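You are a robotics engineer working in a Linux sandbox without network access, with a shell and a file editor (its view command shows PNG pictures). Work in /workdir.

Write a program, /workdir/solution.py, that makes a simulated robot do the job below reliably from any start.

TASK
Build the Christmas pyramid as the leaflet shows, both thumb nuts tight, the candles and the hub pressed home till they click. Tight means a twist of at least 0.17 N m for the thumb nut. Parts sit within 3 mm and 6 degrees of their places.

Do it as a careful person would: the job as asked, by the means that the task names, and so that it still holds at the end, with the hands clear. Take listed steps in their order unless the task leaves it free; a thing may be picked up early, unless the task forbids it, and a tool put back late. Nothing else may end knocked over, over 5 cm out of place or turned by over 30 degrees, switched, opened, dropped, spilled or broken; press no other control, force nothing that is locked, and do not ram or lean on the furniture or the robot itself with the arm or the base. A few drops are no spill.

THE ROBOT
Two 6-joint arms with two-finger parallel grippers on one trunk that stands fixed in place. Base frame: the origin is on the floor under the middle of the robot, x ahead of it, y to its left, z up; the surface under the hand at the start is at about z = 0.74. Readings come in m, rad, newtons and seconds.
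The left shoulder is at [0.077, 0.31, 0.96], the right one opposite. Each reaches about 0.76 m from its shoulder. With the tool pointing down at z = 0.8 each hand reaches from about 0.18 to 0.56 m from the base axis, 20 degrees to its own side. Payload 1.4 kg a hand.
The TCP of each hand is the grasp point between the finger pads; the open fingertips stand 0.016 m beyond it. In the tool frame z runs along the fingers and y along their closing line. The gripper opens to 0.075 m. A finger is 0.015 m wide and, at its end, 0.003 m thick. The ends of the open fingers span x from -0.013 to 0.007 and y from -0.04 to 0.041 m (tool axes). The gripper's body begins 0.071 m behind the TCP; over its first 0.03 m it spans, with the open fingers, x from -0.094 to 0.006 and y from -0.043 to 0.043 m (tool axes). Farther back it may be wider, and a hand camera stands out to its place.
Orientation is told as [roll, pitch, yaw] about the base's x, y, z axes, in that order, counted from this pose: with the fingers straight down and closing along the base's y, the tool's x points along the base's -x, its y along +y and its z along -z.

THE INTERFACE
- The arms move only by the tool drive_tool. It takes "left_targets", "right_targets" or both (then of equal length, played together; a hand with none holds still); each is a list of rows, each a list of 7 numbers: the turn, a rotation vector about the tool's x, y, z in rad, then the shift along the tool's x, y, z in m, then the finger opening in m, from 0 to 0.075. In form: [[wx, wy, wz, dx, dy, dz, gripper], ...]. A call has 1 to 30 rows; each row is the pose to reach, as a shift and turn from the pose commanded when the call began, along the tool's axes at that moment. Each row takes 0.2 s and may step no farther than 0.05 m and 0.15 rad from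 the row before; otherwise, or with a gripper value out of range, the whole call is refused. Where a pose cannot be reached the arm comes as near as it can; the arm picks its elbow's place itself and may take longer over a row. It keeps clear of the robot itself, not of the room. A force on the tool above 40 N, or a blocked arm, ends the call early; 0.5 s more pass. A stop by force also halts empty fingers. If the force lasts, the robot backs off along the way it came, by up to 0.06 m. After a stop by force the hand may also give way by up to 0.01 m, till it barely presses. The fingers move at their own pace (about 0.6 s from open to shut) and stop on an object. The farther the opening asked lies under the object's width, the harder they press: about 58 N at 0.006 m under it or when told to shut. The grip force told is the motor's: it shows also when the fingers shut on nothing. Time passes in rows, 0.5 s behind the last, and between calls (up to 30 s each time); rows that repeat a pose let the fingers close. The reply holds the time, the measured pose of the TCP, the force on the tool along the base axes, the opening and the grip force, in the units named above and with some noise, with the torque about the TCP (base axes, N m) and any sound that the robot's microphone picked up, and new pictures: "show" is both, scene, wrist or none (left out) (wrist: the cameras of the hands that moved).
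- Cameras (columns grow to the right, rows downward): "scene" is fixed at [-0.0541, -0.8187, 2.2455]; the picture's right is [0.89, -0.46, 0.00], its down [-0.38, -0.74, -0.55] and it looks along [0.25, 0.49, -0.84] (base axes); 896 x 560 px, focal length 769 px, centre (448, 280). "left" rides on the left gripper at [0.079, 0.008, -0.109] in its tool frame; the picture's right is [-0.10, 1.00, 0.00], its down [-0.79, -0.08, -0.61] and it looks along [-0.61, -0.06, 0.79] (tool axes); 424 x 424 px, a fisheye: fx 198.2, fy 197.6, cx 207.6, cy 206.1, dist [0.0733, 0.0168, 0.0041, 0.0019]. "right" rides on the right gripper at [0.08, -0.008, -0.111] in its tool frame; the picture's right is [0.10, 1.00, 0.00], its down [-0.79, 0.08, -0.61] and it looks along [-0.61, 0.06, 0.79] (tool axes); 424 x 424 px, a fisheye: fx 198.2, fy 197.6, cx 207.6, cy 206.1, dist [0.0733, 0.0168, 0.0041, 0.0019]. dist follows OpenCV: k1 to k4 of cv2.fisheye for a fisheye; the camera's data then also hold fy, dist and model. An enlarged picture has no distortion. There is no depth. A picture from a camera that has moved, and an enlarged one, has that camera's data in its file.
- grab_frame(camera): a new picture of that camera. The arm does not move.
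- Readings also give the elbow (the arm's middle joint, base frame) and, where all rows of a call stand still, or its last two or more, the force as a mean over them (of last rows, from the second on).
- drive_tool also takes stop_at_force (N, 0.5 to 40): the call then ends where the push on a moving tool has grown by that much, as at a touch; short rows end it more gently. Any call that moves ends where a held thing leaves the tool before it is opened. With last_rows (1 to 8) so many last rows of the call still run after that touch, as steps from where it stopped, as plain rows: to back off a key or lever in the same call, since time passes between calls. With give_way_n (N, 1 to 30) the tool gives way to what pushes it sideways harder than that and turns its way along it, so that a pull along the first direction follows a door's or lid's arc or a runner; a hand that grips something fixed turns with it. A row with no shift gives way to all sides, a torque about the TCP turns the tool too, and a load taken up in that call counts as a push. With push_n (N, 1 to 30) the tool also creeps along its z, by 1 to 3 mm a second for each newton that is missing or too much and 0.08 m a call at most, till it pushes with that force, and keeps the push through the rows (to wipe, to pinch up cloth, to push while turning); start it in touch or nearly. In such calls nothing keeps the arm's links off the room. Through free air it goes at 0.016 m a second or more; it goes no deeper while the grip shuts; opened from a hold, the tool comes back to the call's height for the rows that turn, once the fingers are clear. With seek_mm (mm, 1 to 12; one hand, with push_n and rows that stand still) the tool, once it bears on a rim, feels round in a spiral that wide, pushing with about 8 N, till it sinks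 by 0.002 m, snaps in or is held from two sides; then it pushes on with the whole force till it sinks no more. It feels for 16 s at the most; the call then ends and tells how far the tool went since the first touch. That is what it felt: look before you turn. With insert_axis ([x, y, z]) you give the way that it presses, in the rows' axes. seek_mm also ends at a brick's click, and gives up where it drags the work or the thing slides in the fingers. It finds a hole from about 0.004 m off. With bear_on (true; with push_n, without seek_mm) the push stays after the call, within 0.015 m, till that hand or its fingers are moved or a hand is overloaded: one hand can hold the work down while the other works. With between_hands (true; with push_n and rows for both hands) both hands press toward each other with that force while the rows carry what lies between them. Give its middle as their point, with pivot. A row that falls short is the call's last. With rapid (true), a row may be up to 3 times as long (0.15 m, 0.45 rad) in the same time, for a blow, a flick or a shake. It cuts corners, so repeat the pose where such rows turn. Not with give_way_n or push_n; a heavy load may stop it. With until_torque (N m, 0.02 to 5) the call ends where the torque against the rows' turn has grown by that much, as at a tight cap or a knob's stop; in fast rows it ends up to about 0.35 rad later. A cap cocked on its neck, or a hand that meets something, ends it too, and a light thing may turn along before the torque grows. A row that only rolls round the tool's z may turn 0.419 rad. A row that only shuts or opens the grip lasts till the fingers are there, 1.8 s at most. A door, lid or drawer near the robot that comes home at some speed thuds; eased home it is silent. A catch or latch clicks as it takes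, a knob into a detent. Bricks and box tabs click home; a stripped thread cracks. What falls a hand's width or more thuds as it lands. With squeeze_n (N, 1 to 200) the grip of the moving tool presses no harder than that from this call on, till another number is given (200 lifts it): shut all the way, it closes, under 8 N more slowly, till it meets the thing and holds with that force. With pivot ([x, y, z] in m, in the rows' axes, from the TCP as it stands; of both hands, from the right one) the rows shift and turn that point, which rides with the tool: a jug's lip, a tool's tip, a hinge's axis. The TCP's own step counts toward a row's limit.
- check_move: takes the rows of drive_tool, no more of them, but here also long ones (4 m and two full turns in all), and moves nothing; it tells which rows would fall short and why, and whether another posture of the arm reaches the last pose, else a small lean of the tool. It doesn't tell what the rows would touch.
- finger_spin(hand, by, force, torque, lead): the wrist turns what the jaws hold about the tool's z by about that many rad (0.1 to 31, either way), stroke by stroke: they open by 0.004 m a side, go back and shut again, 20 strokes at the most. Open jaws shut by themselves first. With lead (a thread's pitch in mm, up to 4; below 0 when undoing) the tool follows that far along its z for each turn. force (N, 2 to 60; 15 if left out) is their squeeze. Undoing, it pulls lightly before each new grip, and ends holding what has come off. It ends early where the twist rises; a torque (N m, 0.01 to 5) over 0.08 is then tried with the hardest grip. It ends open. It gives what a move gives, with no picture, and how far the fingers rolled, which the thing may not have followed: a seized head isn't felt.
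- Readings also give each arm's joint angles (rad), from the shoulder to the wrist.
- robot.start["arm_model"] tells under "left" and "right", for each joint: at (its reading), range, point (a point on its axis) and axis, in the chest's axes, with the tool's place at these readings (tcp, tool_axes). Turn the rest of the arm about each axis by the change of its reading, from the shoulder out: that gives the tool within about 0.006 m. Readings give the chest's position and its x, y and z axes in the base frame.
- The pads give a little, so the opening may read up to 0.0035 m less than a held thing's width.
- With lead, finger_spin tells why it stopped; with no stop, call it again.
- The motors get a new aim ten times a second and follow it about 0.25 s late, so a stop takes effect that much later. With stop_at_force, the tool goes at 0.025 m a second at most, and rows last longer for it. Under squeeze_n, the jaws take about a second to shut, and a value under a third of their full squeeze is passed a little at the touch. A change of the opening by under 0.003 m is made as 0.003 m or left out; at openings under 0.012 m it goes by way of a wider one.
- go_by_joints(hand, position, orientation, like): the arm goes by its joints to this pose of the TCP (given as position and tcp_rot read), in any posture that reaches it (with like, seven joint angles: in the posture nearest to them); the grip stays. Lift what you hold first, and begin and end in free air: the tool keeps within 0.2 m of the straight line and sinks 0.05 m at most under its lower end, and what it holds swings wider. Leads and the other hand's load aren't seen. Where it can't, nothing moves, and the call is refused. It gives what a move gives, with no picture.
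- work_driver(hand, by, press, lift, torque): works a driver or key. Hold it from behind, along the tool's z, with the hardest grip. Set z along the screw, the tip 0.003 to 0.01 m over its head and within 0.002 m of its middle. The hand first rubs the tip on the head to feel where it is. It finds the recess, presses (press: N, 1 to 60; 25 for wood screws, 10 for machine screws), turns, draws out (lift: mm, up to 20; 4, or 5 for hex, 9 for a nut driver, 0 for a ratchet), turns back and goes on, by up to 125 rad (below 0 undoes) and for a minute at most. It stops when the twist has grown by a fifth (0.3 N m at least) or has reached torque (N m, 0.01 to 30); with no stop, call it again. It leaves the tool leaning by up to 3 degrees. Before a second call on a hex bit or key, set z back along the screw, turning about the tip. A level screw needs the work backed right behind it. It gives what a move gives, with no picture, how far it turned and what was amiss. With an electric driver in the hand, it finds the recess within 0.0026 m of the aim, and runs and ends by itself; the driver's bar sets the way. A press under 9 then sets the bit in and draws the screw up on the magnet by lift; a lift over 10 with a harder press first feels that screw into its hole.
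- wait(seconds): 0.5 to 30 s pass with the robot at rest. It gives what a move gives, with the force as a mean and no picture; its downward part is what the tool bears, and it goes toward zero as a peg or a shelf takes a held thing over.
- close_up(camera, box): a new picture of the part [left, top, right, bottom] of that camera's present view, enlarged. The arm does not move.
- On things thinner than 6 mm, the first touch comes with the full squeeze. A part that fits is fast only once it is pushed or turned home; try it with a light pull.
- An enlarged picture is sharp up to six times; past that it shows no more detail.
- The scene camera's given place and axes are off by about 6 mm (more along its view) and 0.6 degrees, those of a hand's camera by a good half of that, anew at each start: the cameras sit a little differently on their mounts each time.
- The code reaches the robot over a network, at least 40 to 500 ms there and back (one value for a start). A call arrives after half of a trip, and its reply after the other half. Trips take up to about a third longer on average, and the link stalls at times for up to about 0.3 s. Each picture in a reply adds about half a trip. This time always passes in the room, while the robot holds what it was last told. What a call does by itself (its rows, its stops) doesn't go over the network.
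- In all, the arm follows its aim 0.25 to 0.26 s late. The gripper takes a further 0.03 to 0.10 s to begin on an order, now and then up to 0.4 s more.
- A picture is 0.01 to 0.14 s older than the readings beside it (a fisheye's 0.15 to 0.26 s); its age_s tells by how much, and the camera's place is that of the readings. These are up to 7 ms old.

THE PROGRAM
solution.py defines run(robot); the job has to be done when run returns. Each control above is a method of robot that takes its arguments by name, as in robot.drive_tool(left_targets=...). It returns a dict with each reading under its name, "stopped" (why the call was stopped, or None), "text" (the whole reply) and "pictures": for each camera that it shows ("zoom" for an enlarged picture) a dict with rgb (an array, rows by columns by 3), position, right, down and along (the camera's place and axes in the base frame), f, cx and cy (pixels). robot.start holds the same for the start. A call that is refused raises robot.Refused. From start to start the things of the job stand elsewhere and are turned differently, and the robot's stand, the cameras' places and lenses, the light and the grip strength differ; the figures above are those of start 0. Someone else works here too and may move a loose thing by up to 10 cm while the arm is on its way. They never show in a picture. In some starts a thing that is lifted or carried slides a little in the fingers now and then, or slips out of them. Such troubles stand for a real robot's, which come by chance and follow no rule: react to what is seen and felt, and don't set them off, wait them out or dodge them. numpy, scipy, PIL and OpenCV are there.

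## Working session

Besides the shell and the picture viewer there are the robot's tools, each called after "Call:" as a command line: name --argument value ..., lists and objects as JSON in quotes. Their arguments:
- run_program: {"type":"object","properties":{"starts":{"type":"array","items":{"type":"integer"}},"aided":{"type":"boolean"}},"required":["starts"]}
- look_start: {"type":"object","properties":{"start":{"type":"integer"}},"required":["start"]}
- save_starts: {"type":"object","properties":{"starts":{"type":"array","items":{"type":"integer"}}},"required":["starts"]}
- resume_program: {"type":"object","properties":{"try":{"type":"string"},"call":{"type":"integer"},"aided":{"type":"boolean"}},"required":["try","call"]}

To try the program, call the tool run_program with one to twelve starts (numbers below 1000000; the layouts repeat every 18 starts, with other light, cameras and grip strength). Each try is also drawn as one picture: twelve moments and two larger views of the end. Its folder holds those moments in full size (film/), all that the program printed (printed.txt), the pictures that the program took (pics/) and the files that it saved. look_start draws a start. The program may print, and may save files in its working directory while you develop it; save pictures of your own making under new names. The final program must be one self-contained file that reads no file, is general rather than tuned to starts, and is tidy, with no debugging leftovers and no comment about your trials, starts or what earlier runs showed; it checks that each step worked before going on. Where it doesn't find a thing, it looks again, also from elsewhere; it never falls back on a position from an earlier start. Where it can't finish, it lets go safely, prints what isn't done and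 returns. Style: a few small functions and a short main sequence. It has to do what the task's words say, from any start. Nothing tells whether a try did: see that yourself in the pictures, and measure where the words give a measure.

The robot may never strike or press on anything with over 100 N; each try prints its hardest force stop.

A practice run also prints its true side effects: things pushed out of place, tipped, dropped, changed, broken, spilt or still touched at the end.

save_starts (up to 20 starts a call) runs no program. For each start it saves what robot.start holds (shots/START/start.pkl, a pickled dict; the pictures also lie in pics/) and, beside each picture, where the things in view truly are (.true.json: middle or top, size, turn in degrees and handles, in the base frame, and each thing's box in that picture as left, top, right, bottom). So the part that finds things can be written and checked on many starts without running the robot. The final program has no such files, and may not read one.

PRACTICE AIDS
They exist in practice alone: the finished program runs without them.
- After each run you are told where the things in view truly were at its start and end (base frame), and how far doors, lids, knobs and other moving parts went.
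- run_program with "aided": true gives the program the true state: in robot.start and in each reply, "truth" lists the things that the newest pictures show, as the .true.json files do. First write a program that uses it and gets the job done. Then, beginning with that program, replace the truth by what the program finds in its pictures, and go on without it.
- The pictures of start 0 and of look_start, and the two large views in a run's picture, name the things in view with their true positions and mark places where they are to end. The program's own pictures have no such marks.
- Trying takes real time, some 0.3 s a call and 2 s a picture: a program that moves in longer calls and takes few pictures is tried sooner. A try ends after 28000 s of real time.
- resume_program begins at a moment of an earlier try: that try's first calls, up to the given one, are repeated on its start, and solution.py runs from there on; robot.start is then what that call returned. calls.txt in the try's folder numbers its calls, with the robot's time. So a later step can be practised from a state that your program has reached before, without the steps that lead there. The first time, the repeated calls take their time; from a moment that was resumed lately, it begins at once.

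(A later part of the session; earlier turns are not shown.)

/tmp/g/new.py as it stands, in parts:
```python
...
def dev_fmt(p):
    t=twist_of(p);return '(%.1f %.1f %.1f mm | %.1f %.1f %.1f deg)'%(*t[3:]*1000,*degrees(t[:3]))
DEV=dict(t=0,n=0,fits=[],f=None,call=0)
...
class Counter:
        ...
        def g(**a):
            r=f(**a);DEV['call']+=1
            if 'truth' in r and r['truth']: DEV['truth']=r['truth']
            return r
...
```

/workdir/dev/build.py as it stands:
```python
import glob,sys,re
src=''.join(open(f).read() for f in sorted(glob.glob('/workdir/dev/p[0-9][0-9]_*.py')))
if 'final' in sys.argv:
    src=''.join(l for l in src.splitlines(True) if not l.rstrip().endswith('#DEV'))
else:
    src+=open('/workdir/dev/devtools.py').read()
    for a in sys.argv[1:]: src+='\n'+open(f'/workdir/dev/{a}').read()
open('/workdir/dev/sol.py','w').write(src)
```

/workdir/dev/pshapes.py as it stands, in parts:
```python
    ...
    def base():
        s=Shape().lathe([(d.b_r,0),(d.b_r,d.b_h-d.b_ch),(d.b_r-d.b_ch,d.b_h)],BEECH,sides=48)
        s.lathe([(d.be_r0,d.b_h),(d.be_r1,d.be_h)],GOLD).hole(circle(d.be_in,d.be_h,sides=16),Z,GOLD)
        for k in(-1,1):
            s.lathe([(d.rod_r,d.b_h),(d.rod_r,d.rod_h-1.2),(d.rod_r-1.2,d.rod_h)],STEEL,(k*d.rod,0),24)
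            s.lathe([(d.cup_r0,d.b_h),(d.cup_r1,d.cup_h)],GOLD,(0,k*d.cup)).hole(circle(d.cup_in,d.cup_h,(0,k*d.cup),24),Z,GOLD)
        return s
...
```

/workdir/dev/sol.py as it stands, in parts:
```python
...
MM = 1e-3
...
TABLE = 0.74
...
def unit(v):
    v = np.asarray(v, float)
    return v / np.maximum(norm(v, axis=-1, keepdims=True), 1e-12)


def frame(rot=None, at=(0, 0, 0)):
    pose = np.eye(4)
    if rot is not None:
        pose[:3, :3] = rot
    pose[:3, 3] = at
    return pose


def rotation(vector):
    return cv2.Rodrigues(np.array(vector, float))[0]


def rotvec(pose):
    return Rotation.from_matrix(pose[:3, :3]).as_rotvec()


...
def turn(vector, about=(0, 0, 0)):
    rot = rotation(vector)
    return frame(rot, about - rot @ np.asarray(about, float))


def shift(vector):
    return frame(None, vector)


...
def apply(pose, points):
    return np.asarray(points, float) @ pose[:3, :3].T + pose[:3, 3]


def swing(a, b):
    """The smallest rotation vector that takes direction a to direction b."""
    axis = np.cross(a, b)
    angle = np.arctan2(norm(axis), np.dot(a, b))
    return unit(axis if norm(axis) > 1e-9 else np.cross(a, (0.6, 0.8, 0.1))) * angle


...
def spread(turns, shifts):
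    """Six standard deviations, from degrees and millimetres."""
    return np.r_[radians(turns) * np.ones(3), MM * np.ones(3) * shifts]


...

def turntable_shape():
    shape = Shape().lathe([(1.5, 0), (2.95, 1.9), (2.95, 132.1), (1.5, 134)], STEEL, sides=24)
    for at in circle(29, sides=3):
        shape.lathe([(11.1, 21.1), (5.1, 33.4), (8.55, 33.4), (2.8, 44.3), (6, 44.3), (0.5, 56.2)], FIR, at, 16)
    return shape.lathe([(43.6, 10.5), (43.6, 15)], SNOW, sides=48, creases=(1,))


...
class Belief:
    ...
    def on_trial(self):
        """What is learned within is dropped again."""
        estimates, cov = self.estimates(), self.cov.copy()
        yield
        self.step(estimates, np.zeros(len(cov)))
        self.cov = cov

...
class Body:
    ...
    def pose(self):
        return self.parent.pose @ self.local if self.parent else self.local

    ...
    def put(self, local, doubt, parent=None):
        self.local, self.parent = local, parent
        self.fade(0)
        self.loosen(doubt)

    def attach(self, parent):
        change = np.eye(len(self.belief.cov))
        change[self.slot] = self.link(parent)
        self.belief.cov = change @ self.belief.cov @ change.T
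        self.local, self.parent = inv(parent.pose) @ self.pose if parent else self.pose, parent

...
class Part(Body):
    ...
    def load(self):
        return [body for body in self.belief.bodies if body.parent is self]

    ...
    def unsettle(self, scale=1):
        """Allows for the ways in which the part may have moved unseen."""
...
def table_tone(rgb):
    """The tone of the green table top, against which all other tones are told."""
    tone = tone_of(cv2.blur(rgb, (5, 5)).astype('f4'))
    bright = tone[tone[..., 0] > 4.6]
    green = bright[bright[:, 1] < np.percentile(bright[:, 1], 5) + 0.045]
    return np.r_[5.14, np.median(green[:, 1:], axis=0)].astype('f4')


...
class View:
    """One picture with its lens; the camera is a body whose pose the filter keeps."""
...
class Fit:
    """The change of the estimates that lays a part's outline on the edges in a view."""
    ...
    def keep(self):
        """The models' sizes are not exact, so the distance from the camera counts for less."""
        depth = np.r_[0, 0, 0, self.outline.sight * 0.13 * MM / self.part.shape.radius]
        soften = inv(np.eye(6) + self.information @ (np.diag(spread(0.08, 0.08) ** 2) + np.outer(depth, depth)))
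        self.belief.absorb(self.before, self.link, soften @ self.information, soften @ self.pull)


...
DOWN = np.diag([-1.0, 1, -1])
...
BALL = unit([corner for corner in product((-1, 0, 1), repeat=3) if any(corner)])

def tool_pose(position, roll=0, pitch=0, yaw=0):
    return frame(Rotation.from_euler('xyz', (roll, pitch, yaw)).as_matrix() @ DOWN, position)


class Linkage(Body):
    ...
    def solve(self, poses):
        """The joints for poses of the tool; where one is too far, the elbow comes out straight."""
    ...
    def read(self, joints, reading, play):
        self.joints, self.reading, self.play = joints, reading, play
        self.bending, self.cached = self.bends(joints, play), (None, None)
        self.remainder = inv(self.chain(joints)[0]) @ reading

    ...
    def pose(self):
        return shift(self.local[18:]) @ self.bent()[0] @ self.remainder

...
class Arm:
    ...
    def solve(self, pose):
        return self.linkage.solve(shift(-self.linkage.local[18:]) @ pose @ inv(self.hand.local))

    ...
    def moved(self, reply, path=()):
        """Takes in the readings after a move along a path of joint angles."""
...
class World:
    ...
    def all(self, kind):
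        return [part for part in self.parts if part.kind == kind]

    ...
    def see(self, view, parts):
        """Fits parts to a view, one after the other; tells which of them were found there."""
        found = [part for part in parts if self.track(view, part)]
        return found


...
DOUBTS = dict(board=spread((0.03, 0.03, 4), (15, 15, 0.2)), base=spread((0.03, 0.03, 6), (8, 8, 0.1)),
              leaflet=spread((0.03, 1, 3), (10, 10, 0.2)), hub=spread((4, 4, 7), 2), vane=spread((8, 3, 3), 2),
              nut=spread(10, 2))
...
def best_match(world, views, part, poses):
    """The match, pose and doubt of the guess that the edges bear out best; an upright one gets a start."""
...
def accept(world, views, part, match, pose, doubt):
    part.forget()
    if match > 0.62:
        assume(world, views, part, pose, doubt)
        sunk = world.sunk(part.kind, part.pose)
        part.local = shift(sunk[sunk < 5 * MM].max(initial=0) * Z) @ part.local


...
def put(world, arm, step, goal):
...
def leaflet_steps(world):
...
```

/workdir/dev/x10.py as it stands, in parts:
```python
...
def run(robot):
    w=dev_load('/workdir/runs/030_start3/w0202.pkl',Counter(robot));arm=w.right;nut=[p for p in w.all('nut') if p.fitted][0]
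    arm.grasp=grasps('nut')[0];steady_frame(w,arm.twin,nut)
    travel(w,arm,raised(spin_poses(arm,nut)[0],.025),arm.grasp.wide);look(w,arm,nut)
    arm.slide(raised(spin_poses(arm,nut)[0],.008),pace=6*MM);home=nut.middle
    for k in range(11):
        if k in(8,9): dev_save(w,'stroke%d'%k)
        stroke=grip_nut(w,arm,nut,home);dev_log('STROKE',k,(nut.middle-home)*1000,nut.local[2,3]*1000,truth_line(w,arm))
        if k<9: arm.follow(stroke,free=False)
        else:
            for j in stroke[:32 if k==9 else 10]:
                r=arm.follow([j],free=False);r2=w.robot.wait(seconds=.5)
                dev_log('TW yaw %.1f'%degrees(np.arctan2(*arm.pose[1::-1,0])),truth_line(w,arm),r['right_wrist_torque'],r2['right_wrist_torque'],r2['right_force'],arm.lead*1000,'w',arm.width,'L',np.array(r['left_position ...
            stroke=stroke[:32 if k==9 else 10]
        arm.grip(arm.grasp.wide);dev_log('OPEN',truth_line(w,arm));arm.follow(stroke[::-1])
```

```bash
mkdir -p /tmp/h; cd /workdir/dev; python3 build.py; cp sol.py /tmp/h/s42.py; cd /tmp/h; cat > rp.py <<'E'
import sys,json,glob
exec(open(sys.argv[1] if len(sys.argv)>1 else 's42.py').read());DEV['quiet']=1
dev_log=lambda *a:print(*a)
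RUN='/workdir/runs/042_start191/pics/'
class R: start=pickle.load(open('/workdir/shots/191/start.pkl','rb')); Refused=Exception
w=World(R);arm=w.right;CAM0=arm.camera.local.copy()
def pic(n):
    f=glob.glob(RUN+'%03d_*.png'%n)[0];j=json.load(open(f[:-3]+'json'));j['rgb']=cv2.imread(f)[...,::-1].copy();return j
def base_cam(j):
    return frame(Rotation.from_matrix(np.c_[j['right'],j['down'],j['along']]).as_matrix(),j['position'])
def goto(n,width):
    j=pic(n);P=base_cam(j)@inv(CAM0);q=arm.linkage.solve(P)
    arm.moved({'right_joint angles':np.insert(q,2,0),'right_position':P[:3,3],'right_tcp_rot':Rotation.from_matrix(P[:3,:3]@DOWN).as_euler('xyz'),'right_gripper_width':width,'right_wrist_torque':[0,0,0],'text':''})
    return View(j,arm.camera,arm.white)
for n,wd in((17,.0749),(21,.02)):
    v=goto(n,wd);v.white=arm.white=table_tone(v.rgb);w.see(v,arm.fingers);w.see(goto(n+1,wd),arm.fingers)
nut=w.all('nut')[0]
v=goto(295,.0356)
gs=[frame(rotation(swing(Z,unit(d))),(0,0,0)) for d in BALL]
mid=np.array([.581,-.153,.7523])
DOUBTS['nut']=spread(10,5)
m=best_match(w,[v],nut,[shift(mid)@g@shift(-nut.shape.middle) for g in gs]);accept(w,[v],nut,*m)
print(dev_fmt(inv(nut.pose)@arm.pose))
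nut.attach(arm.hand);arm.held=nut
v=goto(299,.0235);nut.unsettle();w.see(v,[nut]);print('in hand',dev_fmt(nut.local))
steps=leaflet_steps(w);base=w.base
v=goto(301,.0235)
def build(pose):
    base.put(pose,spread((.03,.03,2),(3,3,.1)));base.known=base.fitted=True
    for s in steps[1:5]:
        for p,seat in zip(s.parts,s.seats):
            p.put(seat,spread((.8,.8,.8),.4),base);p.known=p.fitted=True
stud=apply(nut.pose,(0,0,0));print('nut at',stud,arm.pose[:3,2])
best=[]
for yaw in(-8,-4,0,4,8):
  for dx,dy in product((-5,0,5),repeat=2):
    with w.belief.on_trial():
        P=turn(Z*radians(yaw));P[:3,3]=np.r_[stud[:2]+(dx*MM,dy*MM),TABLE]+P[:3,1]*.062
        build(P);fs=[]
        for k in('bar','column','column','base','turntable'):
            for p in w.all(k):
                f=Fit(w,p,v)
                if f.share>.55:f.keep()
                fs.append(f.share*f.count)
        best.append((sum(fs),yaw,dx,dy,P))
best.sort(key=first,reverse=True);print([b[:4] for b in best[:4]])
build(best[0][4]);DEV['fits']=[]
for n in sorted(int(f.split('/')[-1][:3]) for f in glob.glob(RUN+'3*zoom.png')):
    if n>372:break
    v=goto(n,.0235)
    def rel(): return (apply(inv(base.pose),nut.pose[:3,3])-(0,-.062,.124))*1000
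    pre=rel()
    w.see(v,[p for p in w.parts if p.fitted]+[nut])
    print('   ',n,'v%d'%DEV['n'],pre,'->',rel(),'yaw %.1f'%degrees(rotvec(base.pose)[2]),'z',arm.linkage.reading[2,3].round(4),dev_fmt(nut.local))
E
python3 rp.py 2>&1 | cut -c1-260
```

```text
see v001 fing 0.83/64 s3.1 d1.1/1.2 | fing 0.82/56 s4.2 d1.7/0.6
see v002 fing 0.82/49 s5.1 d1.0/0.8 | fing 0.80/48 s4.0 d0.6/0.4
see v003 fing 0.88/49 s3.2 d0.8/0.4 | fing 0.91/50 s2.2 d0.6/0.2
see v004 fing 0.67/78 s5.3 d0.7/0.3 | fing 0.73/71 s2.5 d0.4/0.1
ACCEPT True nut 0.71 [ 581.16 -153.6   752.73] [ 0.13  0.99 -0.07] 0.38/125 0.36/90 0.42/55 0.42/135 0.40/90 0.39/45 0.33/125 0.45/90 0.43/55 0.48/135 0.43/90 0.41/45 0.40/180 0.39/0 0.39/135 0.71/94 0.55/45 0.35/125 0.44/90 0.38/55 0.39/135 0.45/90 0.36/45 0.
(-7.9 -27.6 22.3 mm | -58.4 91.8 46.1 deg)
see v005 nut 0.56/110 s4.0 d10.2/5.1
in hand (8.9 0.5 25.8 mm | 62.9 -89.9 -49.3 deg)
nut at [0.38 0.04 0.87] [ 0.63  0.72 -0.3 ]
[(np.float64(151.79334643501005), 0, 5, 0), (np.float64(151.41933438754168), 0, 5, 5), (np.float64(151.35735761839337), 0, 0, -5), (np.float64(151.27114505105834), 8, 0, -5)]
see v006 base 0.59/16 s1.9 d7.1/1.4 | turn 0.02/83 s0.7 d1.3/1.1 | colu 0.80/60 s8.8 d13.2/3.6 | bar 0.43/70 s4.7 d1.7/3.9 | cand 0.24/18 s1.4 d0.4/1.1 | nut 0.81/108 s6.1 d5.6/0.6
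    301 v6 [-5.    0.    4.11] -> [-0.88  4.35  8.17] yaw 1.5 z 0.89 (10.2 0.4 23.3 mm | 63.9 -89.6 -49.9 deg)
see v007 base 0.32/18 s0.7 d0.4/0.1 | turn 0.05/63 s2.0 d2.5/0.7 | colu 0.83/68 s2.5 d1.9/1.0 | bar 0.29/62 s1.7 d0.2/1.4 | cand 0.30/17 s2.2 d0.0/2.0 | nut 0.81/87 s3.9 d2.5/0.6
    303 v7 [ 2.59  4.12 -0.34] -> [ 2.63  4.58 -0.01] yaw 1.6 z 0.8822 (10.7 0.3 22.4 mm | 63.5 -89.9 -49.4 deg)
see v008 base 0.49/20 s1.9 d1.4/0.1 | turn 0.01/83 s0.7 d0.6/0.2 | colu 0.73/66 s2.2 d1.4/0.6 | bar 0.28/60 s2.6 d0.7/1.8 | nut 0.79/105 s2.4 d1.4/0.3
    306 v8 [-3.03  0.67  1.55] -> [-3.8   1.34  1.64] yaw 1.7 z 0.8839 (10.9 0.3 21.9 mm | 63.7 -89.9 -49.4 deg)
see v009 base 0.11/17 s1.5 d0.8/0.3 | turn 0.10/89 s2.8 d1.3/2.0 | colu 0.67/70 s3.4 d2.3/0.7 | bar 0.24/64 s3.2 d1.9/1.5 | cand 0.35/21 s1.7 d0.0/1.5 | nut 0.80/89 s2.5 d0.9/0.1
    310 v9 [ 1.95  3.4  -8.37] -> [ 2.24  2.69 -6.44] yaw 1.8 z 0.8744 (11.0 0.3 21.7 mm | 63.7 -89.9 -49.4 deg)
see v010 base 0.13/20 s2.1 d1.9/0.3 | turn 0.06/75 s2.1 d1.7/0.7 | colu 0.70/70 s2.5 d1.8/0.2 | bar 0.26/58 s2.4 d1.2/1.6 | cand 0.34/19 s2.5 d0.8/2.0 | nut 0.79/89 s2.2 d1.1/0.2
    312 v10 [ 1.03 -0.04 -4.46] -> [ 0.41  0.36 -5.93] yaw 1.9 z 0.8771 (11.1 0.3 21.5 mm | 63.9 -90.0 -49.4 deg)
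see v011 base 0.17/16 s2.4 d1.8/0.4 | turn 0.09/81 s2.2 d0.3/1.9 | colu 0.69/72 s3.3 d2.1/0.2 | bar 0.25/60 s3.6 d1.8/2.3 | cand 0.34/21 s3.6 d2.0/1.9 | nut 0.80/86 s1.8 d0.6/0.3
    315 v11 [ 1.23  3.21 -7.84] -> [ 1.64  1.85 -6.58] yaw 2.2 z 0.8748 (11.2 0.3 21.3 mm | 64.2 -89.9 -49.5 deg)
see v012 base 0.13/15 s2.1 d1.0/0.2 | turn 0.03/56 s1.1 d0.6/0.8 | colu 0.66/71 s3.6 d2.2/0.3 | bar 0.30/60 s3.2 d2.0/1.7 | cand 0.34/18 s4.1 d2.2/2.6 | nut 0.79/91 s2.0 d0.8/0.2
    317 v12 [-3.14 -2.21 -5.86] -> [-1.54 -1.77 -5.71] yaw 1.9 z 0.8769 (11.3 0.3 21.2 mm | 64.4 -89.9 -49.5 deg)
see v013 base 0.05/12 s1.7 d1.0/0.1 | turn 0.08/83 s2.4 d1.6/1.1 | colu 0.59/65 s4.0 d2.5/0.4 | bar 0.26/59 s2.6 d0.7/1.8 | cand 0.11/27 s2.0 d0.9/1.4 | nut 0.80/92 s1.7 d0.4/0.1
    320 v13 [-2.14 -0.3  -7.57] -> [-0.42 -0.67 -6.2 ] yaw 2.0 z 0.8741 (11.3 0.3 21.1 mm | 64.4 -89.8 -49.5 deg)
see v014 base 0.13/18 s1.6 d1.0/0.4 | turn 0.04/80 s5.0 d1.0/4.3 | colu 0.70/66 s2.1 d1.6/0.2 | bar 0.26/61 s3.8 d2.4/1.5 | cand 0.16/27 s3.2 d1.7/1.9 | nut 0.79/94 s1.4 d0.5/0.3
    322 v14 [-1.08 -1.64 -5.37] -> [-0.53 -0.74 -5.86] yaw 1.8 z 0.8766 (11.4 0.3 21.0 mm | 64.2 -90.1 -49.2 deg)
see v015 base 0.11/14 s1.3 d0.8/0.1 | turn 0.05/73 s1.9 d0.5/1.5 | colu 0.60/65 s2.6 d1.7/0.3 | bar 0.22/63 s1.3 d0.7/0.5 | cand 0.15/29 s3.1 d1.9/1.7 | nut 0.79/87 s1.8 d0.2/0.1
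    325 v15 [ 2.62  4.81 -6.79] -> [ 2.43  3.31 -6.49] yaw 2.2 z 0.8745 (11.4 0.3 21.0 mm | 64.2 -90.0 -49.2 deg)
see v016 base 0.07/16 s0.6 d0.4/0.2 | turn 0.02/64 s0.5 d0.4/0.2 | colu 0.72/66 s6.3 d4.4/0.7 | bar 0.33/58 s4.2 d2.6/1.9 | cand 0.15/26 s4.3 d2.1/3.0 | nut 0.79/95 s1.3 d0.4/0.1
    327 v16 [-4.54 -2.37 -5.86] -> [-1.25 -1.42 -5.86] yaw 1.3 z 0.8766 (11.4 0.3 20.9 mm | 64.3 -90.0 -49.2 deg)
see v017 base 0.17/16 s1.1 d0.7/0.1 | turn 0.08/79 s1.7 d1.0/1.1 | MOVED1 | colu 0.62/71 s1.2 d4.6/3.2 | bar 0.26/61 s2.7 d4.9/5.1 | cand 0.14/29 s2.9 d13.7/8.6 | nut 0.79/86 s1.8 d0.2/0.1
    331 v17 [-4.77  0.52 -6.9 ] -> [-0.56 -1.09 -6.74] yaw -1.6 z 0.8742 (11.4 0.3 20.9 mm | 64.4 -89.9 -49.3 deg)
see v018 base 0.11/28 s3.1 d2.1/2.9 | turn 0.13/115 s3.5 d12.6/10.7 | colu 0.00/30 s0.0 d0.0/0.0 | colu 0.72/71 s5.9 d5.6/1.5 | bar 0.30/60 s3.8 d2.9/2.3 | cand 0.10/27 s3.0 d14.6/9.1 | nut 0.76/95 s1.1 d0.3/0.1
    333 v18 [-4.79 -4.98 -5.96] -> [-1.28 -1.84 -6.22] yaw -0.9 z 0.8765 (11.5 0.3 20.8 mm | 64.4 -90.0 -49.1 deg)
see v019 base 0.12/19 s2.1 d2.4/1.0 | turn 0.12/101 s4.0 d10.0/8.7 | colu 0.00/14 s0.0 d0.0/0.0 | MOVED1 | colu 0.65/75 s1.3 d4.6/3.0 | bar 0.27/57 s2.0 d4.5/3.9 | cand 0.13/30 s4.0 d22.6/13.9 | nut 0.79/90 s1.1 d0.1/0.0
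    336 v19 [-3.19  0.96 -7.35] -> [ 1.08  1.71 -7.17] yaw -3.5 z 0.874 (11.5 0.3 20.8 mm | 64.4 -90.0 -49.1 deg)
see v020 base 0.15/28 s1.9 d2.3/0.7 | turn 0.14/99 s2.1 d4.9/4.6 | colu 0.79/18 s5.1 d35.9/16.3 | colu 0.74/79 s5.6 d6.4/0.2 | MOVED1 | bar 0.70/38 s6.1 d9.6/10.8 | MOVED1 | cand 0.67/71 s3.8 d17.8/1.0 | nut 0.80/104 s1.2 d0.3/0.1
    338 v20 [-1.22 -3.31 -6.13] -> [-16.37   3.93  -7.94] yaw -28.5 z 0.8764 (11.5 0.3 20.8 mm | 64.4 -90.1 -49.1 deg)
see v021 base 0.21/22 s2.7 d7.7/8.8 | turn 0.19/92 s1.9 d2.4/2.9 | colu 0.67/75 s4.7 d16.8/10.9 | MOVED1 | bar 0.72/38 s3.4 d6.3/3.0 | cand 0.65/73 s3.0 d3.9/1.5 | cand 0.00/35 s0.0 d0.0/0.0 | nut 0.79/89 s1.2 d0.1/0.1
    341 v21 [-15.89   5.51  -9.1 ] -> [-0.67 -1.96 -8.64] yaw -36.3 z 0.8735 (11.5 0.3 20.8 mm | 64.5 -90.0 -49.1 deg)
see v022 base 0.17/29 s1.5 d1.1/0.6 | turn 0.11/139 s2.9 d3.5/0.7 | colu 0.05/61 s3.6 d5.8/3.5 | colu 0.71/69 s8.4 d11.7/0.6 | MOVED1 | bar 0.60/54 s2.2 d3.2/5.0 | MOVED1 | cand 0.65/73 s2.5 d16.6/7.5 | cand 0.00/39 s0.0 d0.0/0.0 | nut 0.80/97 s1.0 d0.3/0.1
    343 v22 [ -2.45 -10.37  -7.25] -> [-4.08 -8.43 -8.45] yaw -34.1 z 0.8757 (11.5 0.3 20.7 mm | 64.5 -90.0 -49.1 deg)
see v023 base 0.16/31 s3.2 d8.5/8.6 | turn 0.12/131 s3.9 d3.4/1.8 | colu 0.01/47 s2.8 d14.4/9.6 | colu 0.73/73 s7.2 d12.8/1.7 | bar 0.58/56 s9.3 d2.0/2.6 | MOVED1 | cand 0.65/71 s2.6 d14.3/5.7 | cand 0.00/35 s0.0 d0.0/0.0 | nut 0.80/101 s0.7 d0.1/0.1
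    346 v23 [-7.69 -9.67 -9.19] -> [-0.88 -4.58 -9.36] yaw -31.0 z 0.8733 (11.5 0.3 20.7 mm | 64.6 -89.9 -49.1 deg)
see v024 base 0.23/41 s1.2 d0.9/1.2 | turn 0.11/148 s1.8 d2.8/1.5 | colu 0.07/66 s1.1 d2.5/1.4 | colu 0.76/75 s6.4 d15.3/2.5 | bar 0.63/52 s1.4 d0.9/0.2 | MOVED1 | cand 0.63/72 s2.2 d10.3/4.7 | cand 0.06/37 s1.3 d3.2/1.8 | nut 0.79/99 s1.7 d0.4/0.1
    348 v24 [ -1.8  -15.12  -8.39] -> [-4.55 -4.46 -9.26] yaw -24.0 z 0.8749 (11.6 0.3 20.7 mm | 64.5 -90.0 -49.0 deg)
see v025 base 0.14/30 s3.2 d2.5/4.9 | turn 0.12/148 s3.2 d3.7/2.8 | colu 0.09/55 s4.3 d10.9/7.5 | colu 0.71/76 s6.0 d11.4/1.6 | MOVED3 | bar 0.66/39 s5.9 d49.8/5.7 | MOVED3 | cand 0.65/75 s3.3 d54.2/7.9 | nut 0.77/87 s1.0 d0.2/0.0
    352 v25 [ -7.4   -8.95 -10.4 ] -> [-8.2   8.34 -8.6 ] yaw -12.8 z 0.872 (11.6 0.3 20.6 mm | 64.5 -90.0 -49.0 deg)
see v026 base 0.11/53 s3.2 d14.3/10.7 | turn 0.10/148 s3.2 d5.2/4.6 | MOVED1 | colu 0.73/25 s6.8 d48.2/26.8 | colu 0.29/62 s2.6 d15.4/6.8 | MOVED3 | bar 0.83/74 s15.2 d212.9/31.4 | cand 0.00/55 s0.0 d0.0/0.0 | cand 0.00/59 s0.0 d0.0/0.0 | nut 0.80/106 s1.2 d0.
    354 v26 [-14.15  -3.7   -8.63] -> [-228.14  -44.13  -15.56] yaw 42.8 z 0.873 (11.6 0.3 20.6 mm | 64.5 -90.0 -49.0 deg)
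see v027 base 0.08/74 s1.2 d2.0/1.5 | turn 0.06/134 s1.5 d2.0/1.4 | colu 0.00/45 s0.0 d0.0/0.0 | colu 0.01/77 s0.5 d0.9/0.3 | MOVED1 | bar 0.75/75 s9.1 d58.7/7.1 | cand 0.52/72 s1.7 d4.7/1.1 | cand 0.00/61 s0.0 d0.0/0.0 | nut 0.77/103 s0.9 d0.1/0.1
    357 v27 [-235.83  -42.06  -17.53] -> [-173.61  -36.8   -18.3 ] yaw 35.8 z 0.8701 (11.6 0.3 20.5 mm | 64.4 -90.0 -49.0 deg)
see v028 base 0.08/83 s2.7 d5.5/0.5 | turn 0.21/184 s1.0 d1.2/1.6 | colu 0.07/28 s2.6 d6.6/3.0 | colu 0.09/75 s2.1 d4.8/1.2 | bar 0.17/73 s2.1 d3.5/0.7 | cand 0.11/75 s3.1 d8.5/1.5 | cand 0.01/63 s1.2 d2.6/0.2 | nut 0.77/103 s0.9 d0.2/0.1
    359 v28 [-193.86  -45.08  -19.84] -> [-193.86  -45.08  -19.85] yaw 35.8 z 0.8708 (11.6 0.3 20.5 mm | 64.5 -90.0 -49.0 deg)
see v029 base 0.09/62 s0.9 d3.0/0.4 | turn 0.04/188 s1.6 d1.4/1.6 | colu 0.43/30 s2.6 d9.3/3.2 | colu 0.03/39 s0.6 d1.3/0.5 | bar 0.71/72 s8.9 d29.4/5.1 | cand 0.00/21 s0.0 d0.0/0.0 | cand 0.27/62 s2.9 d4.6/2.9 | nut 0.82/107 s0.6 d0.1/0.1
    362 v29 [-211.75  -47.28  -23.19] -> [-180.66  -47.03  -18.2 ] yaw 31.0 z 0.8676 (11.7 0.3 20.5 mm | 64.6 -89.9 -49.1 deg)
see v030 base 0.12/44 s2.3 d2.5/3.8 | turn 0.08/115 s4.0 d6.9/2.5 | colu 0.01/49 s0.4 d1.1/0.5 | MOVED1 | bar 0.84/75 s5.7 d19.2/8.9 | cand 0.07/64 s1.2 d7.5/3.2 | nut 0.82/110 s1.2 d0.2/0.1
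    364 v30 [-195.17  -52.08  -16.09] -> [-227.11  -19.54  -12.77] yaw 39.5 z 0.8698 (11.7 0.3 20.5 mm | 64.5 -90.0 -49.1 deg)
see v031 base 0.17/35 s2.5 d6.2/1.5 | colu 0.00/31 s0.0 d0.0/0.0 | bar 0.74/34 s6.3 d14.6/7.3 | cand 0.00/44 s0.0 d0.0/0.0 | nut 0.82/109 s0.4 d0.0/0.2
    367 v31 [-237.24  -20.25  -12.6 ] -> [-240.51   15.96  -16.76] yaw 45.1 z 0.8704 (11.7 0.3 20.5 mm | 64.6 -90.0 -49.2 deg)
see v032 bar 0.44/16 s2.0 d4.3/1.3 | nut 0.78/109 s1.6 d0.1/0.2
    369 v32 [-244.02    7.37   -7.61] -> [-244.01    7.37   -7.61] yaw 45.1 z 0.879 (11.7 0.2 20.5 mm | 64.7 -89.9 -49.3 deg)
see v033 base 0.34/20 s5.0 d14.1/2.3 | colu 0.04/46 s0.7 d1.6/0.5 | bar 0.76/49 s4.0 d9.9/1.4 | cand 0.00/20 s0.0 d0.0/0.0 | MOVED1 | nut 0.81/101 s4.2 d2.2/8.4
    372 v33 [-246.14    2.     -7.68] -> [-240.83   11.67   -6.07] yaw 46.1 z 0.8788 (11.1 -1.7 19.7 mm | 59.3 -94.4 -56.3 deg)
```

```bash
cd /tmp/h; sed -i 's/+P\[:3,1\]\*.062/-P[:3,1]*.062/; s/(0,-.062,.124)/(0,.062,.124)/' rp.py; python3 rp.py 2>&1 | tail -n +10 | cut -c1-230 | head -52
```

```text
[(np.float64(259.10882021342036), -4, -5, -5), (np.float64(258.8095662997957), -4, -5, 5), (np.float64(258.3834366979542), 8, -5, -5), (np.float64(257.7939885272321), -4, 5, 5)]
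see v006 MOVED1 | turn 0.81/89 s2.0 d13.4/4.2 | colu 0.83/62 s1.8 d6.4/6.4 | bar 0.83/90 s2.2 d3.1/2.3 | nut 0.81/108 s6.0 d5.4/0.8
    301 v6 [4.64 5.34 4.11] -> [-1.52  5.07  7.7 ] yaw 2.9 z 0.89 (10.3 0.3 23.1 mm | 63.6 -90.0 -49.4 deg)
see v007 turn 0.65/121 s1.5 d0.4/1.8 | colu 0.86/56 s1.0 d0.3/0.6 | bar 0.88/85 s1.4 d0.4/0.9 | cand 0.77/40 s2.6 d1.3/1.7 | cand 0.77/20 s0.5 d0.4/0.3 | nut 0.80/91 s3.8 d2.4/0.2
    303 v7 [1.91 4.59 0.02] -> [ 1.54  3.77 -0.02] yaw 2.7 z 0.8822 (10.7 0.3 22.2 mm | 63.7 -90.0 -49.4 deg)
see v008 turn 0.63/125 s2.3 d1.2/0.3 | colu 0.84/52 s2.9 d0.8/0.3 | bar 0.87/79 s1.6 d0.3/0.1 | cand 0.75/40 s1.7 d0.7/0.6 | cand 0.83/24 s1.6 d0.5/0.3 | nut 0.80/98 s2.4 d1.3/0.3
    306 v8 [-4.24 -0.25  2.11] -> [-5.08  0.68  1.26] yaw 3.6 z 0.8839 (11.0 0.3 21.8 mm | 64.1 -89.9 -49.6 deg)
see v009 turn 0.56/149 s2.1 d1.4/0.2 | colu 0.89/47 s1.5 d0.4/0.2 | bar 0.85/85 s1.7 d0.4/0.1 | cand 0.68/49 s2.0 d0.5/0.6 | cand 0.81/49 s4.6 d2.1/0.4 | nut 0.80/84 s2.5 d0.9/0.3
    310 v9 [ 0.33  2.62 -7.48] -> [ 1.49  1.76 -6.33] yaw 4.1 z 0.8744 (11.1 0.3 21.5 mm | 64.0 -89.9 -49.5 deg)
see v010 turn 0.60/136 s3.5 d2.1/0.1 | colu 0.84/56 s2.2 d0.6/0.2 | bar 0.88/81 s1.3 d0.1/0.2 | cand 0.75/51 s4.0 d1.0/0.5 | cand 0.79/33 s4.0 d0.9/0.4 | nut 0.80/87 s2.1 d1.0/0.2
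    312 v10 [ 0.75 -0.38 -5.09] -> [ 0.43  0.81 -6.1 ] yaw 4.1 z 0.8771 (11.2 0.2 21.3 mm | 64.1 -90.1 -49.3 deg)
see v011 turn 0.59/137 s3.4 d1.9/0.2 | colu 0.81/55 s2.5 d0.6/0.2 | bar 0.86/87 s2.2 d0.5/0.3 | cand 0.74/50 s3.6 d0.5/0.1 | cand 0.83/51 s4.3 d1.0/0.4 | nut 0.80/83 s1.9 d0.5/0.1
    315 v11 [ 0.84  3.15 -7.06] -> [ 1.17  1.53 -6.17] yaw 4.8 z 0.8748 (11.3 0.3 21.2 mm | 64.2 -90.0 -49.3 deg)
see v012 turn 0.56/139 s4.2 d2.4/0.2 | MOVED1 | colu 0.67/70 s0.4 d2.8/1.4 | bar 0.88/85 s0.7 d0.7/0.8 | cand 0.81/49 s2.4 d1.8/0.5 | cand 0.83/30 s0.9 d0.8/0.4 | nut 0.79/91 s1.9 d0.7/0.2
    317 v12 [-2.95 -1.64 -5.51] -> [ 0.52  0.78 -6.12] yaw 7.7 z 0.8769 (11.3 0.2 21.1 mm | 64.4 -90.1 -49.4 deg)
see v013 turn 0.58/138 s2.5 d1.6/0.2 | colu 0.74/54 s4.8 d1.4/0.3 | bar 0.86/88 s3.7 d0.4/0.6 | cand 0.78/51 s5.7 d1.0/0.6 | MOVED1 | cand 0.85/50 s0.9 d2.2/0.9 | nut 0.79/86 s1.8 d0.3/0.2
    320 v13 [-0.66  1.48 -7.17] -> [ 0.67  3.49 -5.99] yaw 8.0 z 0.8741 (11.3 0.3 21.0 mm | 64.6 -89.9 -49.5 deg)
see v014 turn 0.56/137 s1.1 d1.7/1.5 | colu 0.86/53 s3.1 d1.7/0.5 | bar 0.87/82 s2.6 d0.5/0.2 | cand 0.79/53 s1.3 d0.2/0.1 | cand 0.81/32 s1.9 d0.7/0.4 | nut 0.79/93 s1.4 d0.5/0.4
    322 v14 [ 1.14  3.18 -5.17] -> [ 0.98  1.09 -6.  ] yaw 9.6 z 0.8766 (11.4 0.2 20.9 mm | 64.4 -90.2 -49.2 deg)
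see v015 MOVED3 | turn 0.79/116 s1.7 d9.6/50.5 | colu 0.61/52 s1.7 d13.1/11.9 | bar 0.87/88 s4.2 d2.4/2.2 | cand 0.77/71 s3.3 d1.7/0.7 | cand 0.81/51 s2.0 d0.5/0.4 | nut 0.78/89 s1.7 d0.2/0.1
    325 v15 [ 4.35  5.57 -6.28] -> [ 1.07  1.35 -5.96] yaw 11.3 z 0.8745 (11.4 0.3 20.9 mm | 64.4 -90.1 -49.2 deg)
see v016 turn 0.70/118 s4.7 d1.8/0.6 | MOVED1 | colu 0.83/62 s1.1 d7.3/3.1 | bar 0.87/86 s0.7 d0.3/0.4 | cand 0.79/69 s0.8 d0.3/0.2 | cand 0.84/32 s1.1 d0.5/0.2 | nut 0.78/94 s1.3 d0.4/0.1
    327 v16 [-5.38 -3.17 -5.51] -> [ 0.61  0.74 -6.01] yaw 13.8 z 0.8766 (11.4 0.3 20.9 mm | 64.5 -90.2 -49.1 deg)
see v017 turn 0.77/114 s5.2 d3.6/0.3 | colu 0.65/62 s6.6 d1.8/0.7 | bar 0.86/86 s7.0 d0.7/0.7 | cand 0.74/69 s7.7 d1.9/0.3 | MOVED1 | cand 0.81/48 s1.2 d5.1/3.4 | nut 0.79/74 s2.0 d0.2/0.2
    331 v17 [-2.66  2.25 -6.3 ] -> [ 3.41  1.47 -5.82] yaw 17.0 z 0.8742 (11.4 0.3 20.8 mm | 64.6 -90.1 -49.3 deg)
see v018 turn 0.74/121 s1.7 d1.0/0.4 | colu 0.88/46 s2.3 d0.5/0.3 | bar 0.87/83 s2.6 d0.5/0.1 | cand 0.73/71 s1.7 d0.4/0.1 | MOVED1 | cand 0.84/31 s0.6 d3.1/2.1 | nut 0.78/92 s1.1 d0.3/0.2
    333 v18 [-0.68 -0.44 -5.32] -> [ 2.67  0.96 -6.07] yaw 19.6 z 0.8765 (11.4 0.3 20.8 mm | 64.5 -90.2 -49.1 deg)
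see v019 turn 0.77/116 s1.8 d3.4/1.1 | colu 0.86/43 s2.7 d0.9/0.2 | bar 0.89/84 s2.4 d0.8/0.3 | cand 0.76/68 s2.5 d0.4/0.6 | MOVED1 | cand 0.76/48 s1.2 d3.0/1.6 | nut 0.81/82 s1.1 d0.2/0.1
    336 v19 [ 1.41  3.84 -6.58] -> [ 1.54  2.2  -6.05] yaw 22.3 z 0.874 (11.4 0.3 20.7 mm | 64.4 -90.2 -49.0 deg)
see v020 turn 0.77/116 s3.2 d1.5/1.0 | colu 0.88/52 s3.4 d0.7/0.7 | bar 0.88/84 s4.4 d0.6/0.1 | cand 0.81/68 s5.5 d1.4/0.6 | MOVED1 | cand 0.84/30 s0.9 d4.1/2.3 | nut 0.81/90 s1.3 d0.3/0.1
    338 v20 [-1.47 -1.08 -5.51] -> [ 1.85  1.53 -5.8 ] yaw 25.5 z 0.8764 (11.5 0.3 20.7 mm | 64.5 -90.3 -49.0 deg)
see v021 turn 0.79/116 s1.1 d1.2/0.1 | colu 0.74/61 s2.2 d0.4/0.5 | bar 0.86/81 s8.3 d1.8/0.8 | MOVED1 | cand 0.89/65 s1.4 d1.4/1.8 | cand 0.76/54 s2.1 d8.8/5.1 | nut 0.81/77 s1.2 d0.1/0.1
    341 v21 [ 2.69  1.85 -6.45] -> [ 2.62  2.59 -5.91] yaw 29.3 z 0.8735 (11.5 0.3 20.7 mm | 64.6 -90.2 -49.1 deg)
see v022 turn 0.74/120 s4.3 d2.5/0.4 | colu 0.74/49 s6.5 d2.0/1.0 | bar 0.87/84 s8.1 d1.4/0.3 | cand 0.86/69 s4.8 d1.2/0.4 | MOVED1 | cand 0.83/30 s1.0 d4.7/2.0 | nut 0.81/81 s1.1 d0.3/0.1
    343 v22 [-4.54  0.67 -5.49] -> [ 2.78  2.55 -5.65] yaw 32.1 z 0.8757 (11.5 0.3 20.7 mm | 64.7 -90.2 -49.1 deg)
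see v023 turn 0.78/116 s1.6 d4.1/3.6 | MOVED1 | colu 0.81/41 s0.6 d3.1/2.0 | bar 0.89/87 s1.8 d2.0/0.9 | cand 0.87/70 s1.7 d0.7/0.3 | cand 0.72/54 s6.3 d3.7/1.5 | nut 0.80/80 s0.8 d0.1/0.2
    346 v23 [-0.56  5.15 -6.21] -> [ 2.47  1.94 -5.6 ] yaw 35.9 z 0.8733 (11.5 0.3 20.6 mm | 64.6 -90.2 -49.0 deg)
see v024 turn 0.73/116 s2.0 d0.8/0.3 | MOVED1 | colu 0.77/54 s1.8 d5.8/2.1 | bar 0.87/84 s4.8 d3.0/2.5 | cand 0.85/68 s1.9 d1.3/0.5 | cand 0.82/28 s2.8 d1.7/0.6 | nut 0.76/91 s1.6 d0.3/0.1
    348 v24 [-6.11 -1.61 -6.1 ] -> [ 0.8   1.02 -5.91] yaw 40.2 z 0.8749 (11.5 0.3 20.6 mm | 64.7 -90.2 -49.0 deg)
see v025 turn 0.78/114 s3.6 d2.2/0.1 | MOVED1 | colu 0.81/43 s1.4 d5.2/0.7 | bar 0.85/83 s4.3 d3.2/3.9 | cand 0.87/67 s1.8 d0.9/0.3 | cand 0.78/54 s3.3 d3.2/1.6 | nut 0.72/76 s1.1 d0.1/0.3
    352 v25 [-5.39  0.91 -6.84] -> [ 2.15  1.78 -5.52] yaw 46.3 z 0.872 (11.5 0.3 20.6 mm | 64.5 -90.3 -48.8 deg)
see v026 turn 0.68/132 s4.6 d3.5/0.4 | MOVED1 | colu 0.73/52 s3.2 d8.9/3.6 | bar 0.86/88 s10.1 d4.9/2.4 | MOVED1 | cand 0.83/74 s1.0 d4.0/0.5 | cand 0.79/43 s5.4 d1.7/0.7 | nut 0.79/81 s1.4 d0.4/0.1
    354 v26 [-9.28  0.14 -6.44] -> [ 2.63  1.38 -6.24] yaw 51.4 z 0.873 (11.6 0.3 20.6 mm | 64.5 -90.3 -48.8 deg)
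see v027 MOVED1 | turn 0.82/124 s1.1 d4.3/7.8 | colu 0.86/45 s2.4 d4.0/2.8 | bar 0.84/86 s2.9 d1.2/0.7 | cand 0.84/68 s2.6 d1.1/1.1 | cand 0.80/55 s5.3 d2.4/1.1 | nut 0.80/82 s1.0 d0.1/0.1
    357 v27 [-4.34  4.01 -7.91] -> [ 1.62  1.27 -5.91] yaw 57.3 z 0.8701 (11.6 0.3 20.5 mm | 64.5 -90.3 -48.8 deg)
see v028 MOVED1 | turn 0.83/138 s2.0 d8.5/6.1 | colu 0.85/52 s1.6 d5.9/5.7 | bar 0.83/86 s0.9 d0.3/0.3 | cand 0.83/73 s3.6 d0.9/0.6 | cand 0.86/32 s1.4 d0.7/0.2 | nut 0.80/89 s1.1 d0.2/0.1
    359 v28 [-14.38  -0.88  -7.46] -> [ 0.81  0.61 -5.96] yaw 63.4 z 0.8708 (11.6 0.3 20.5 mm | 64.6 -90.3 -48.8 deg)
see v029 MOVED1 | turn 0.83/138 s1.8 d5.1/5.7 | colu 0.76/56 s2.1 d5.7/4.7 | bar 0.85/91 s1.8 d0.8/0.3 | cand 0.84/73 s1.8 d1.0/0.5 | cand 0.80/57 s2.4 d0.7/0.7 | nut 0.84/84 s0.8 d0.1/0.2
    362 v29 [-9.54  1.82 -8.58] -> [ 1.45  1.32 -5.73] yaw 69.1 z 0.8676 (11.5 0.3 20.5 mm | 64.7 -90.2 -49.0 deg)
see v030 MOVED1 | turn 0.82/120 s1.0 d2.7/5.3 | colu 0.83/59 s1.3 d5.1/5.2 | bar 0.86/85 s1.2 d0.4/0.4 | cand 0.80/71 s1.9 d1.0/0.8 | cand 0.86/33 s1.3 d0.3/0.1 | nut 0.85/96 s1.4 d0.2/0.2
    364 v30 [-7.16  1.71 -5.11] -> [ 0.78  0.73 -5.67] yaw 74.4 z 0.8698 (11.6 0.3 20.5 mm | 64.6 -90.3 -48.9 deg)
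see v031 MOVED1 | turn 0.84/133 s1.1 d2.9/4.1 | colu 0.83/51 s0.9 d3.8/3.7 | bar 0.86/81 s0.2 d0.1/0.1 | cand 0.82/74 s1.9 d1.0/0.6 | cand 0.77/43 s1.1 d0.3/0.2 | nut 0.84/92 s0.6 d0.1/0.2
```

```bash
cd /workdir; sed -n 880,1000p runs/041_start168/dev.log | grep -v "miss\|TW" | head -0; grep -n "plan nut\|TROUBLE\|SET DOWN\|SAVED\|in hand\|grasp error" runs/041_start168/dev.log | sed -n '/plan nut/,$p' | cut -c1-170 | head -30; grep -n "ACCEPT.* hub\|ACCEPT.* leaflet\|ACCEPT.* board" runs/041_start168/dev.log | cut -c1-110; ls runs/041_start168/*.pkl runs/041_start150/*.pkl | tr '\n' ' '; sed -n 106,114p solution.py
```

```text
427:395 plan nut left 3.29 (0.0 7.8 5.2 mm | 35.2 -35.2 84.9 deg) True
440:418 grasp error (-1.5 0.1 -0.7 mm | -0.1 -0.1 0.2 deg)
445:422 in hand (1.8 -0.1 0.6 mm | -0.4 0.3 -1.0 deg)
465:450 grasp error (-0.4 -0.9 0.3 mm | -0.1 -0.0 -0.2 deg)
471:455 in hand (1.2 0.2 -0.7 mm | 0.5 -0.2 0.3 deg)
497:480 SAVED call 245 nut
511:496 grasp error (-0.4 0.5 0.7 mm | -0.1 -0.1 -0.3 deg)
860:791 SAVED call 406 nut
874:813 plan nut right 28.01 (5.6 9.5 7.8 mm | -44.7 -85.6 146.3 deg) True
885:828 grasp error (0.1 0.9 -0.4 mm | -0.1 -0.1 0.1 deg)
890:832 in hand (0.8 -0.8 -0.1 mm | -1.0 -0.1 0.3 deg)
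892:832 TROUBLE the nut cannot be handed over 
898:838 SET DOWN nut 0.1 [ 0.53 -0.08  0.84 -0.84  0.1   0.54 -0.12 -0.99 -0.01  0.43 -0.35  0.75]
993:951 SAVED call 497 stock
1003:966 plan nut right 1.36 (6.7 6.7 18.5 mm | 128.7 53.3 -74.3 deg) 
1014:978 grasp error (0.5 -0.9 -0.7 mm | 0.2 -0.0 0.3 deg)
1019:981 in hand (-0.4 0.0 1.0 mm | -0.4 0.2 -0.5 deg)
1047:1004 SAVED call 523 nut
1058:1015 grasp error (0.7 1.0 -0.4 mm | 0.0 0.0 0.0 deg)
1406:1303 SAVED call 681 nut
1421:1327 grasp error (-0.4 0.9 -0.9 mm | -0.2 -0.1 -0.0 deg)
1426:1331 in hand (1.4 0.2 0.7 mm | 0.4 0.5 0.1 deg)
1443:1348 grasp error (0.1 0.8 1.2 mm | -0.0 0.0 0.1 deg)
1449:1354 in hand (-0.2 -0.0 0.1 mm | 0.2 -0.2 0.1 deg)
1482:1390 SAVED call 718 hub
1509:1429 grasp error (-0.3 -0.6 -1.1 mm | 0.0 -0.1 0.1 deg)
1514:1433 in hand (-0.2 -0.0 1.0 mm | -1.0 -0.3 0.1 deg)
1538:1450 SAVED call 744 vane
1550:1457 grasp error (0.4 0.5 -1.3 mm | -0.0 -0.1 -0.1 deg)
1580:1497 grasp error (0.9 0.8 1.3 mm | -0.0 -0.0 0.1 deg)
66:103 ACCEPT True board 0.79 [ 495.61 -135.48  748.27] [ 0. -0.  1.] 0.79/0 0.15/0 0.15/0 0.47/0
68:103 ACCEPT True board 0.81 [494.37 348.86 747.92] [ 0. -0.  1.] 0.81/0 0.49/0 0.50/0
70:103 ACCEPT True leaflet 0.81 [813.16 115.11 870.63] [ 0.02 -0.    1.  ] 0.81/1 0.23/0 0.32/0 0.25/0
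74:103 ACCEPT True hub 0.78 [ 649.24 -198.07  774.86] [ 0.49 -0.04  0.87] 0.78/30 0.77/30 0.78/30 0.78/30 0.40
967:951 ACCEPT True board 0.84 [ 495.72 -137.11  746.68] [ 0. -0.  1.] 0.84/0
968:951 ACCEPT True board 0.88 [495.75 347.68 747.87] [ 0. -0.  1.] 0.88/0
969:951 ACCEPT True leaflet 0.80 [814.02 115.14 870.6 ] [ 0.02 -0.    1.  ] 0.80/1
979:951 ACCEPT True hub 0.73 [ 649.87 -199.54  774.89] [ 0.5  -0.04  0.87] 0.78/30 0.43/0
1973:1916 ACCEPT True board 0.84 [ 496.82 -134.95  747.05] [ 0.01 -0.    1.  ] 0.84/0
1974:1916 ACCEPT True board 0.86 [496.64 348.44 749.79] [ 0.01 -0.    1.  ] 0.86/0
1975:1916 ACCEPT True leaflet 0.80 [814.33 114.9  870.34] [ 0.04 -0.    1.  ] 0.80/2
runs/041_start150/views.pkl runs/041_start150/w0069.pkl runs/041_start150/w0079.pkl runs/041_start150/w0097.pkl runs/041_start150/w0118.pkl runs/041_start150/w0144.pkl runs/041_start150/w0169.pkl runs/041_start150/w0191.pkl runs/041_start150/w0213.pkl runs/041_start150/w0249.pkl runs/041_start150/w0421.pkl runs/041_start150/w0498.pkl runs/041_start150/w0545.pkl runs/041_start150/w0721.pkl runs/041_start150/w0759.pkl runs/041_start150/w0785.pkl runs/041_start150/w0819.pkl runs/041_start150/w0853.pkl runs/041_start150/w0887.pkl runs/041_start150/w0931.pkl runs/041_start150/w0965.pkl runs/041_start150/w1034.pkl runs/041_start168/views.pkl runs/041_start168/w0070.pkl runs/041_start168/w0080.pkl runs/041_start168/w0096.pkl runs/041_start168/w0120.pkl runs/041_start168/w0141.pkl runs/041_start168/w0163.pkl runs/041_start168/w0185.pkl runs/041_start168/w0207.pkl runs/041_start168/w0245.pkl runs/041_start168/w0406.pkl runs/041_start168/w0497.pkl runs/041_start168/w0523.pkl runs/041_start168/w0681.pkl runs/041_start168/w0718.pkl runs/041_start168/w0744.pkl runs/041_start168/w0778.pkl runs/041_start168/w0812.pkl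 runs/041_start168/w0856.pkl runs/041_start168/w0890.pkl runs/041_start168/w0924.pkl runs/041_start168/w0993.pkl def stride(a, b, length, angle):
    """How many steps of a given length and angle lie between two poses."""
    return max(norm((b - a)[:3, 3]) / length, norm(rotvec(inv(a) @ b)) / angle)


def spread(turns, shifts):
    """Six standard deviations, from degrees and millimetres."""
    return np.r_[radians(turns) * np.ones(3), MM * np.ones(3) * shifts]
```

```bash
cd /workdir; awk 'NR>=505 && NR<=545' runs/042_start186/calls.txt | tr '\n' ';'; python3 - <<'E'
import cv2,numpy as np,glob,json
R='/workdir/runs/042_start186/pics/'
for n in (690,692,696,698):
    print(n,open(R+'%d_zoom.json'%n).read())
ims=[cv2.resize(cv2.imread(R+'%s.png'%n),(520,520)) for n in ('696_zoom','698_zoom','759_zoom','758_zoom','774_zoom','778_zoom')]
cv2.imwrite('/tmp/a.png',np.vstack([np.hstack(ims[:3]),np.hstack(ims[3:])]))
E
```

```text
505 764.5 s drive_tool;506 766.3 s drive_tool;507 768.1 s drive_tool;508 770.0 s drive_tool;509 771.8 s drive_tool;510 772.8 s drive_tool;511 774.1 s drive_tool;512 781.1 s drive_tool;513 782.1 s drive_tool;514 782.2 s close_up;515 783.4 s drive_tool;516 784.3 s drive_tool;517 786.1 s drive_tool;518 787.9 s drive_tool;519 789.4 s drive_tool;520 790.8 s drive_tool;521 794.4 s drive_tool;522 794.5 s close_up;523 801.4 s drive_tool;524 803.2 s drive_tool;525 804.5 s drive_tool;526 806.6 s drive_tool;527 808.4 s drive_tool;528 809.4 s drive_tool;529 810.8 s drive_tool;530 814.0 s drive_tool;531 814.1 s close_up;532 821.0 s drive_tool;533 823.2 s drive_tool;534 824.6 s drive_tool;535 826.4 s drive_tool;536 828.2 s drive_tool;537 830.1 s drive_tool;538 831.9 s drive_tool;539 833.7 s drive_tool;540 834.9 s drive_tool;541 835.9 s drive_tool;542 842.5 s drive_tool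;543 843.5 s drive_tool;544 843.7 s close_up;545 844.9 s drive_tool;690 {"position": [0.5494, -0.2435, 0.8571], "right": [-0.6876, 0.2763, -0.6714], "down": [-0.379, 0.6522, 0.6565], "along": [0.6193, 0.7059, -0.3439], "f": 1098.1, "cx": 209.5, "cy": 468.8, "age_s": 0.22}
692 {"position": [0.4919, -0.1161, 0.8536], "right": [0.3496, 0.7479, 0.5643], "down": [0.0329, -0.6118, 0.7903], "along": [0.9364, -0.2576, -0.2385], "f": 1073.0, "cx": 244.8, "cy": 516.9, "age_s": 0.243}
696 {"position": [0.5311, -0.1896, 0.8491], "right": [-0.4463, 0.8653, -0.228], "down": [0.1769, 0.3351, 0.9254], "along": [0.8772, 0.3726, -0.3026], "f": 1101.5, "cx": 215.1, "cy": 457.6, "age_s": 0.244}
698 {"position": [0.5413, -0.1817, 0.8356], "right": [-0.4617, 0.8468, -0.2641], "down": [0.2222, 0.3986, 0.8898], "along": [0.8588, 0.3521, -0.3721], "f": 1126.2, "cx": 227.4, "cy": 360.7, "age_s": 0.244}
```

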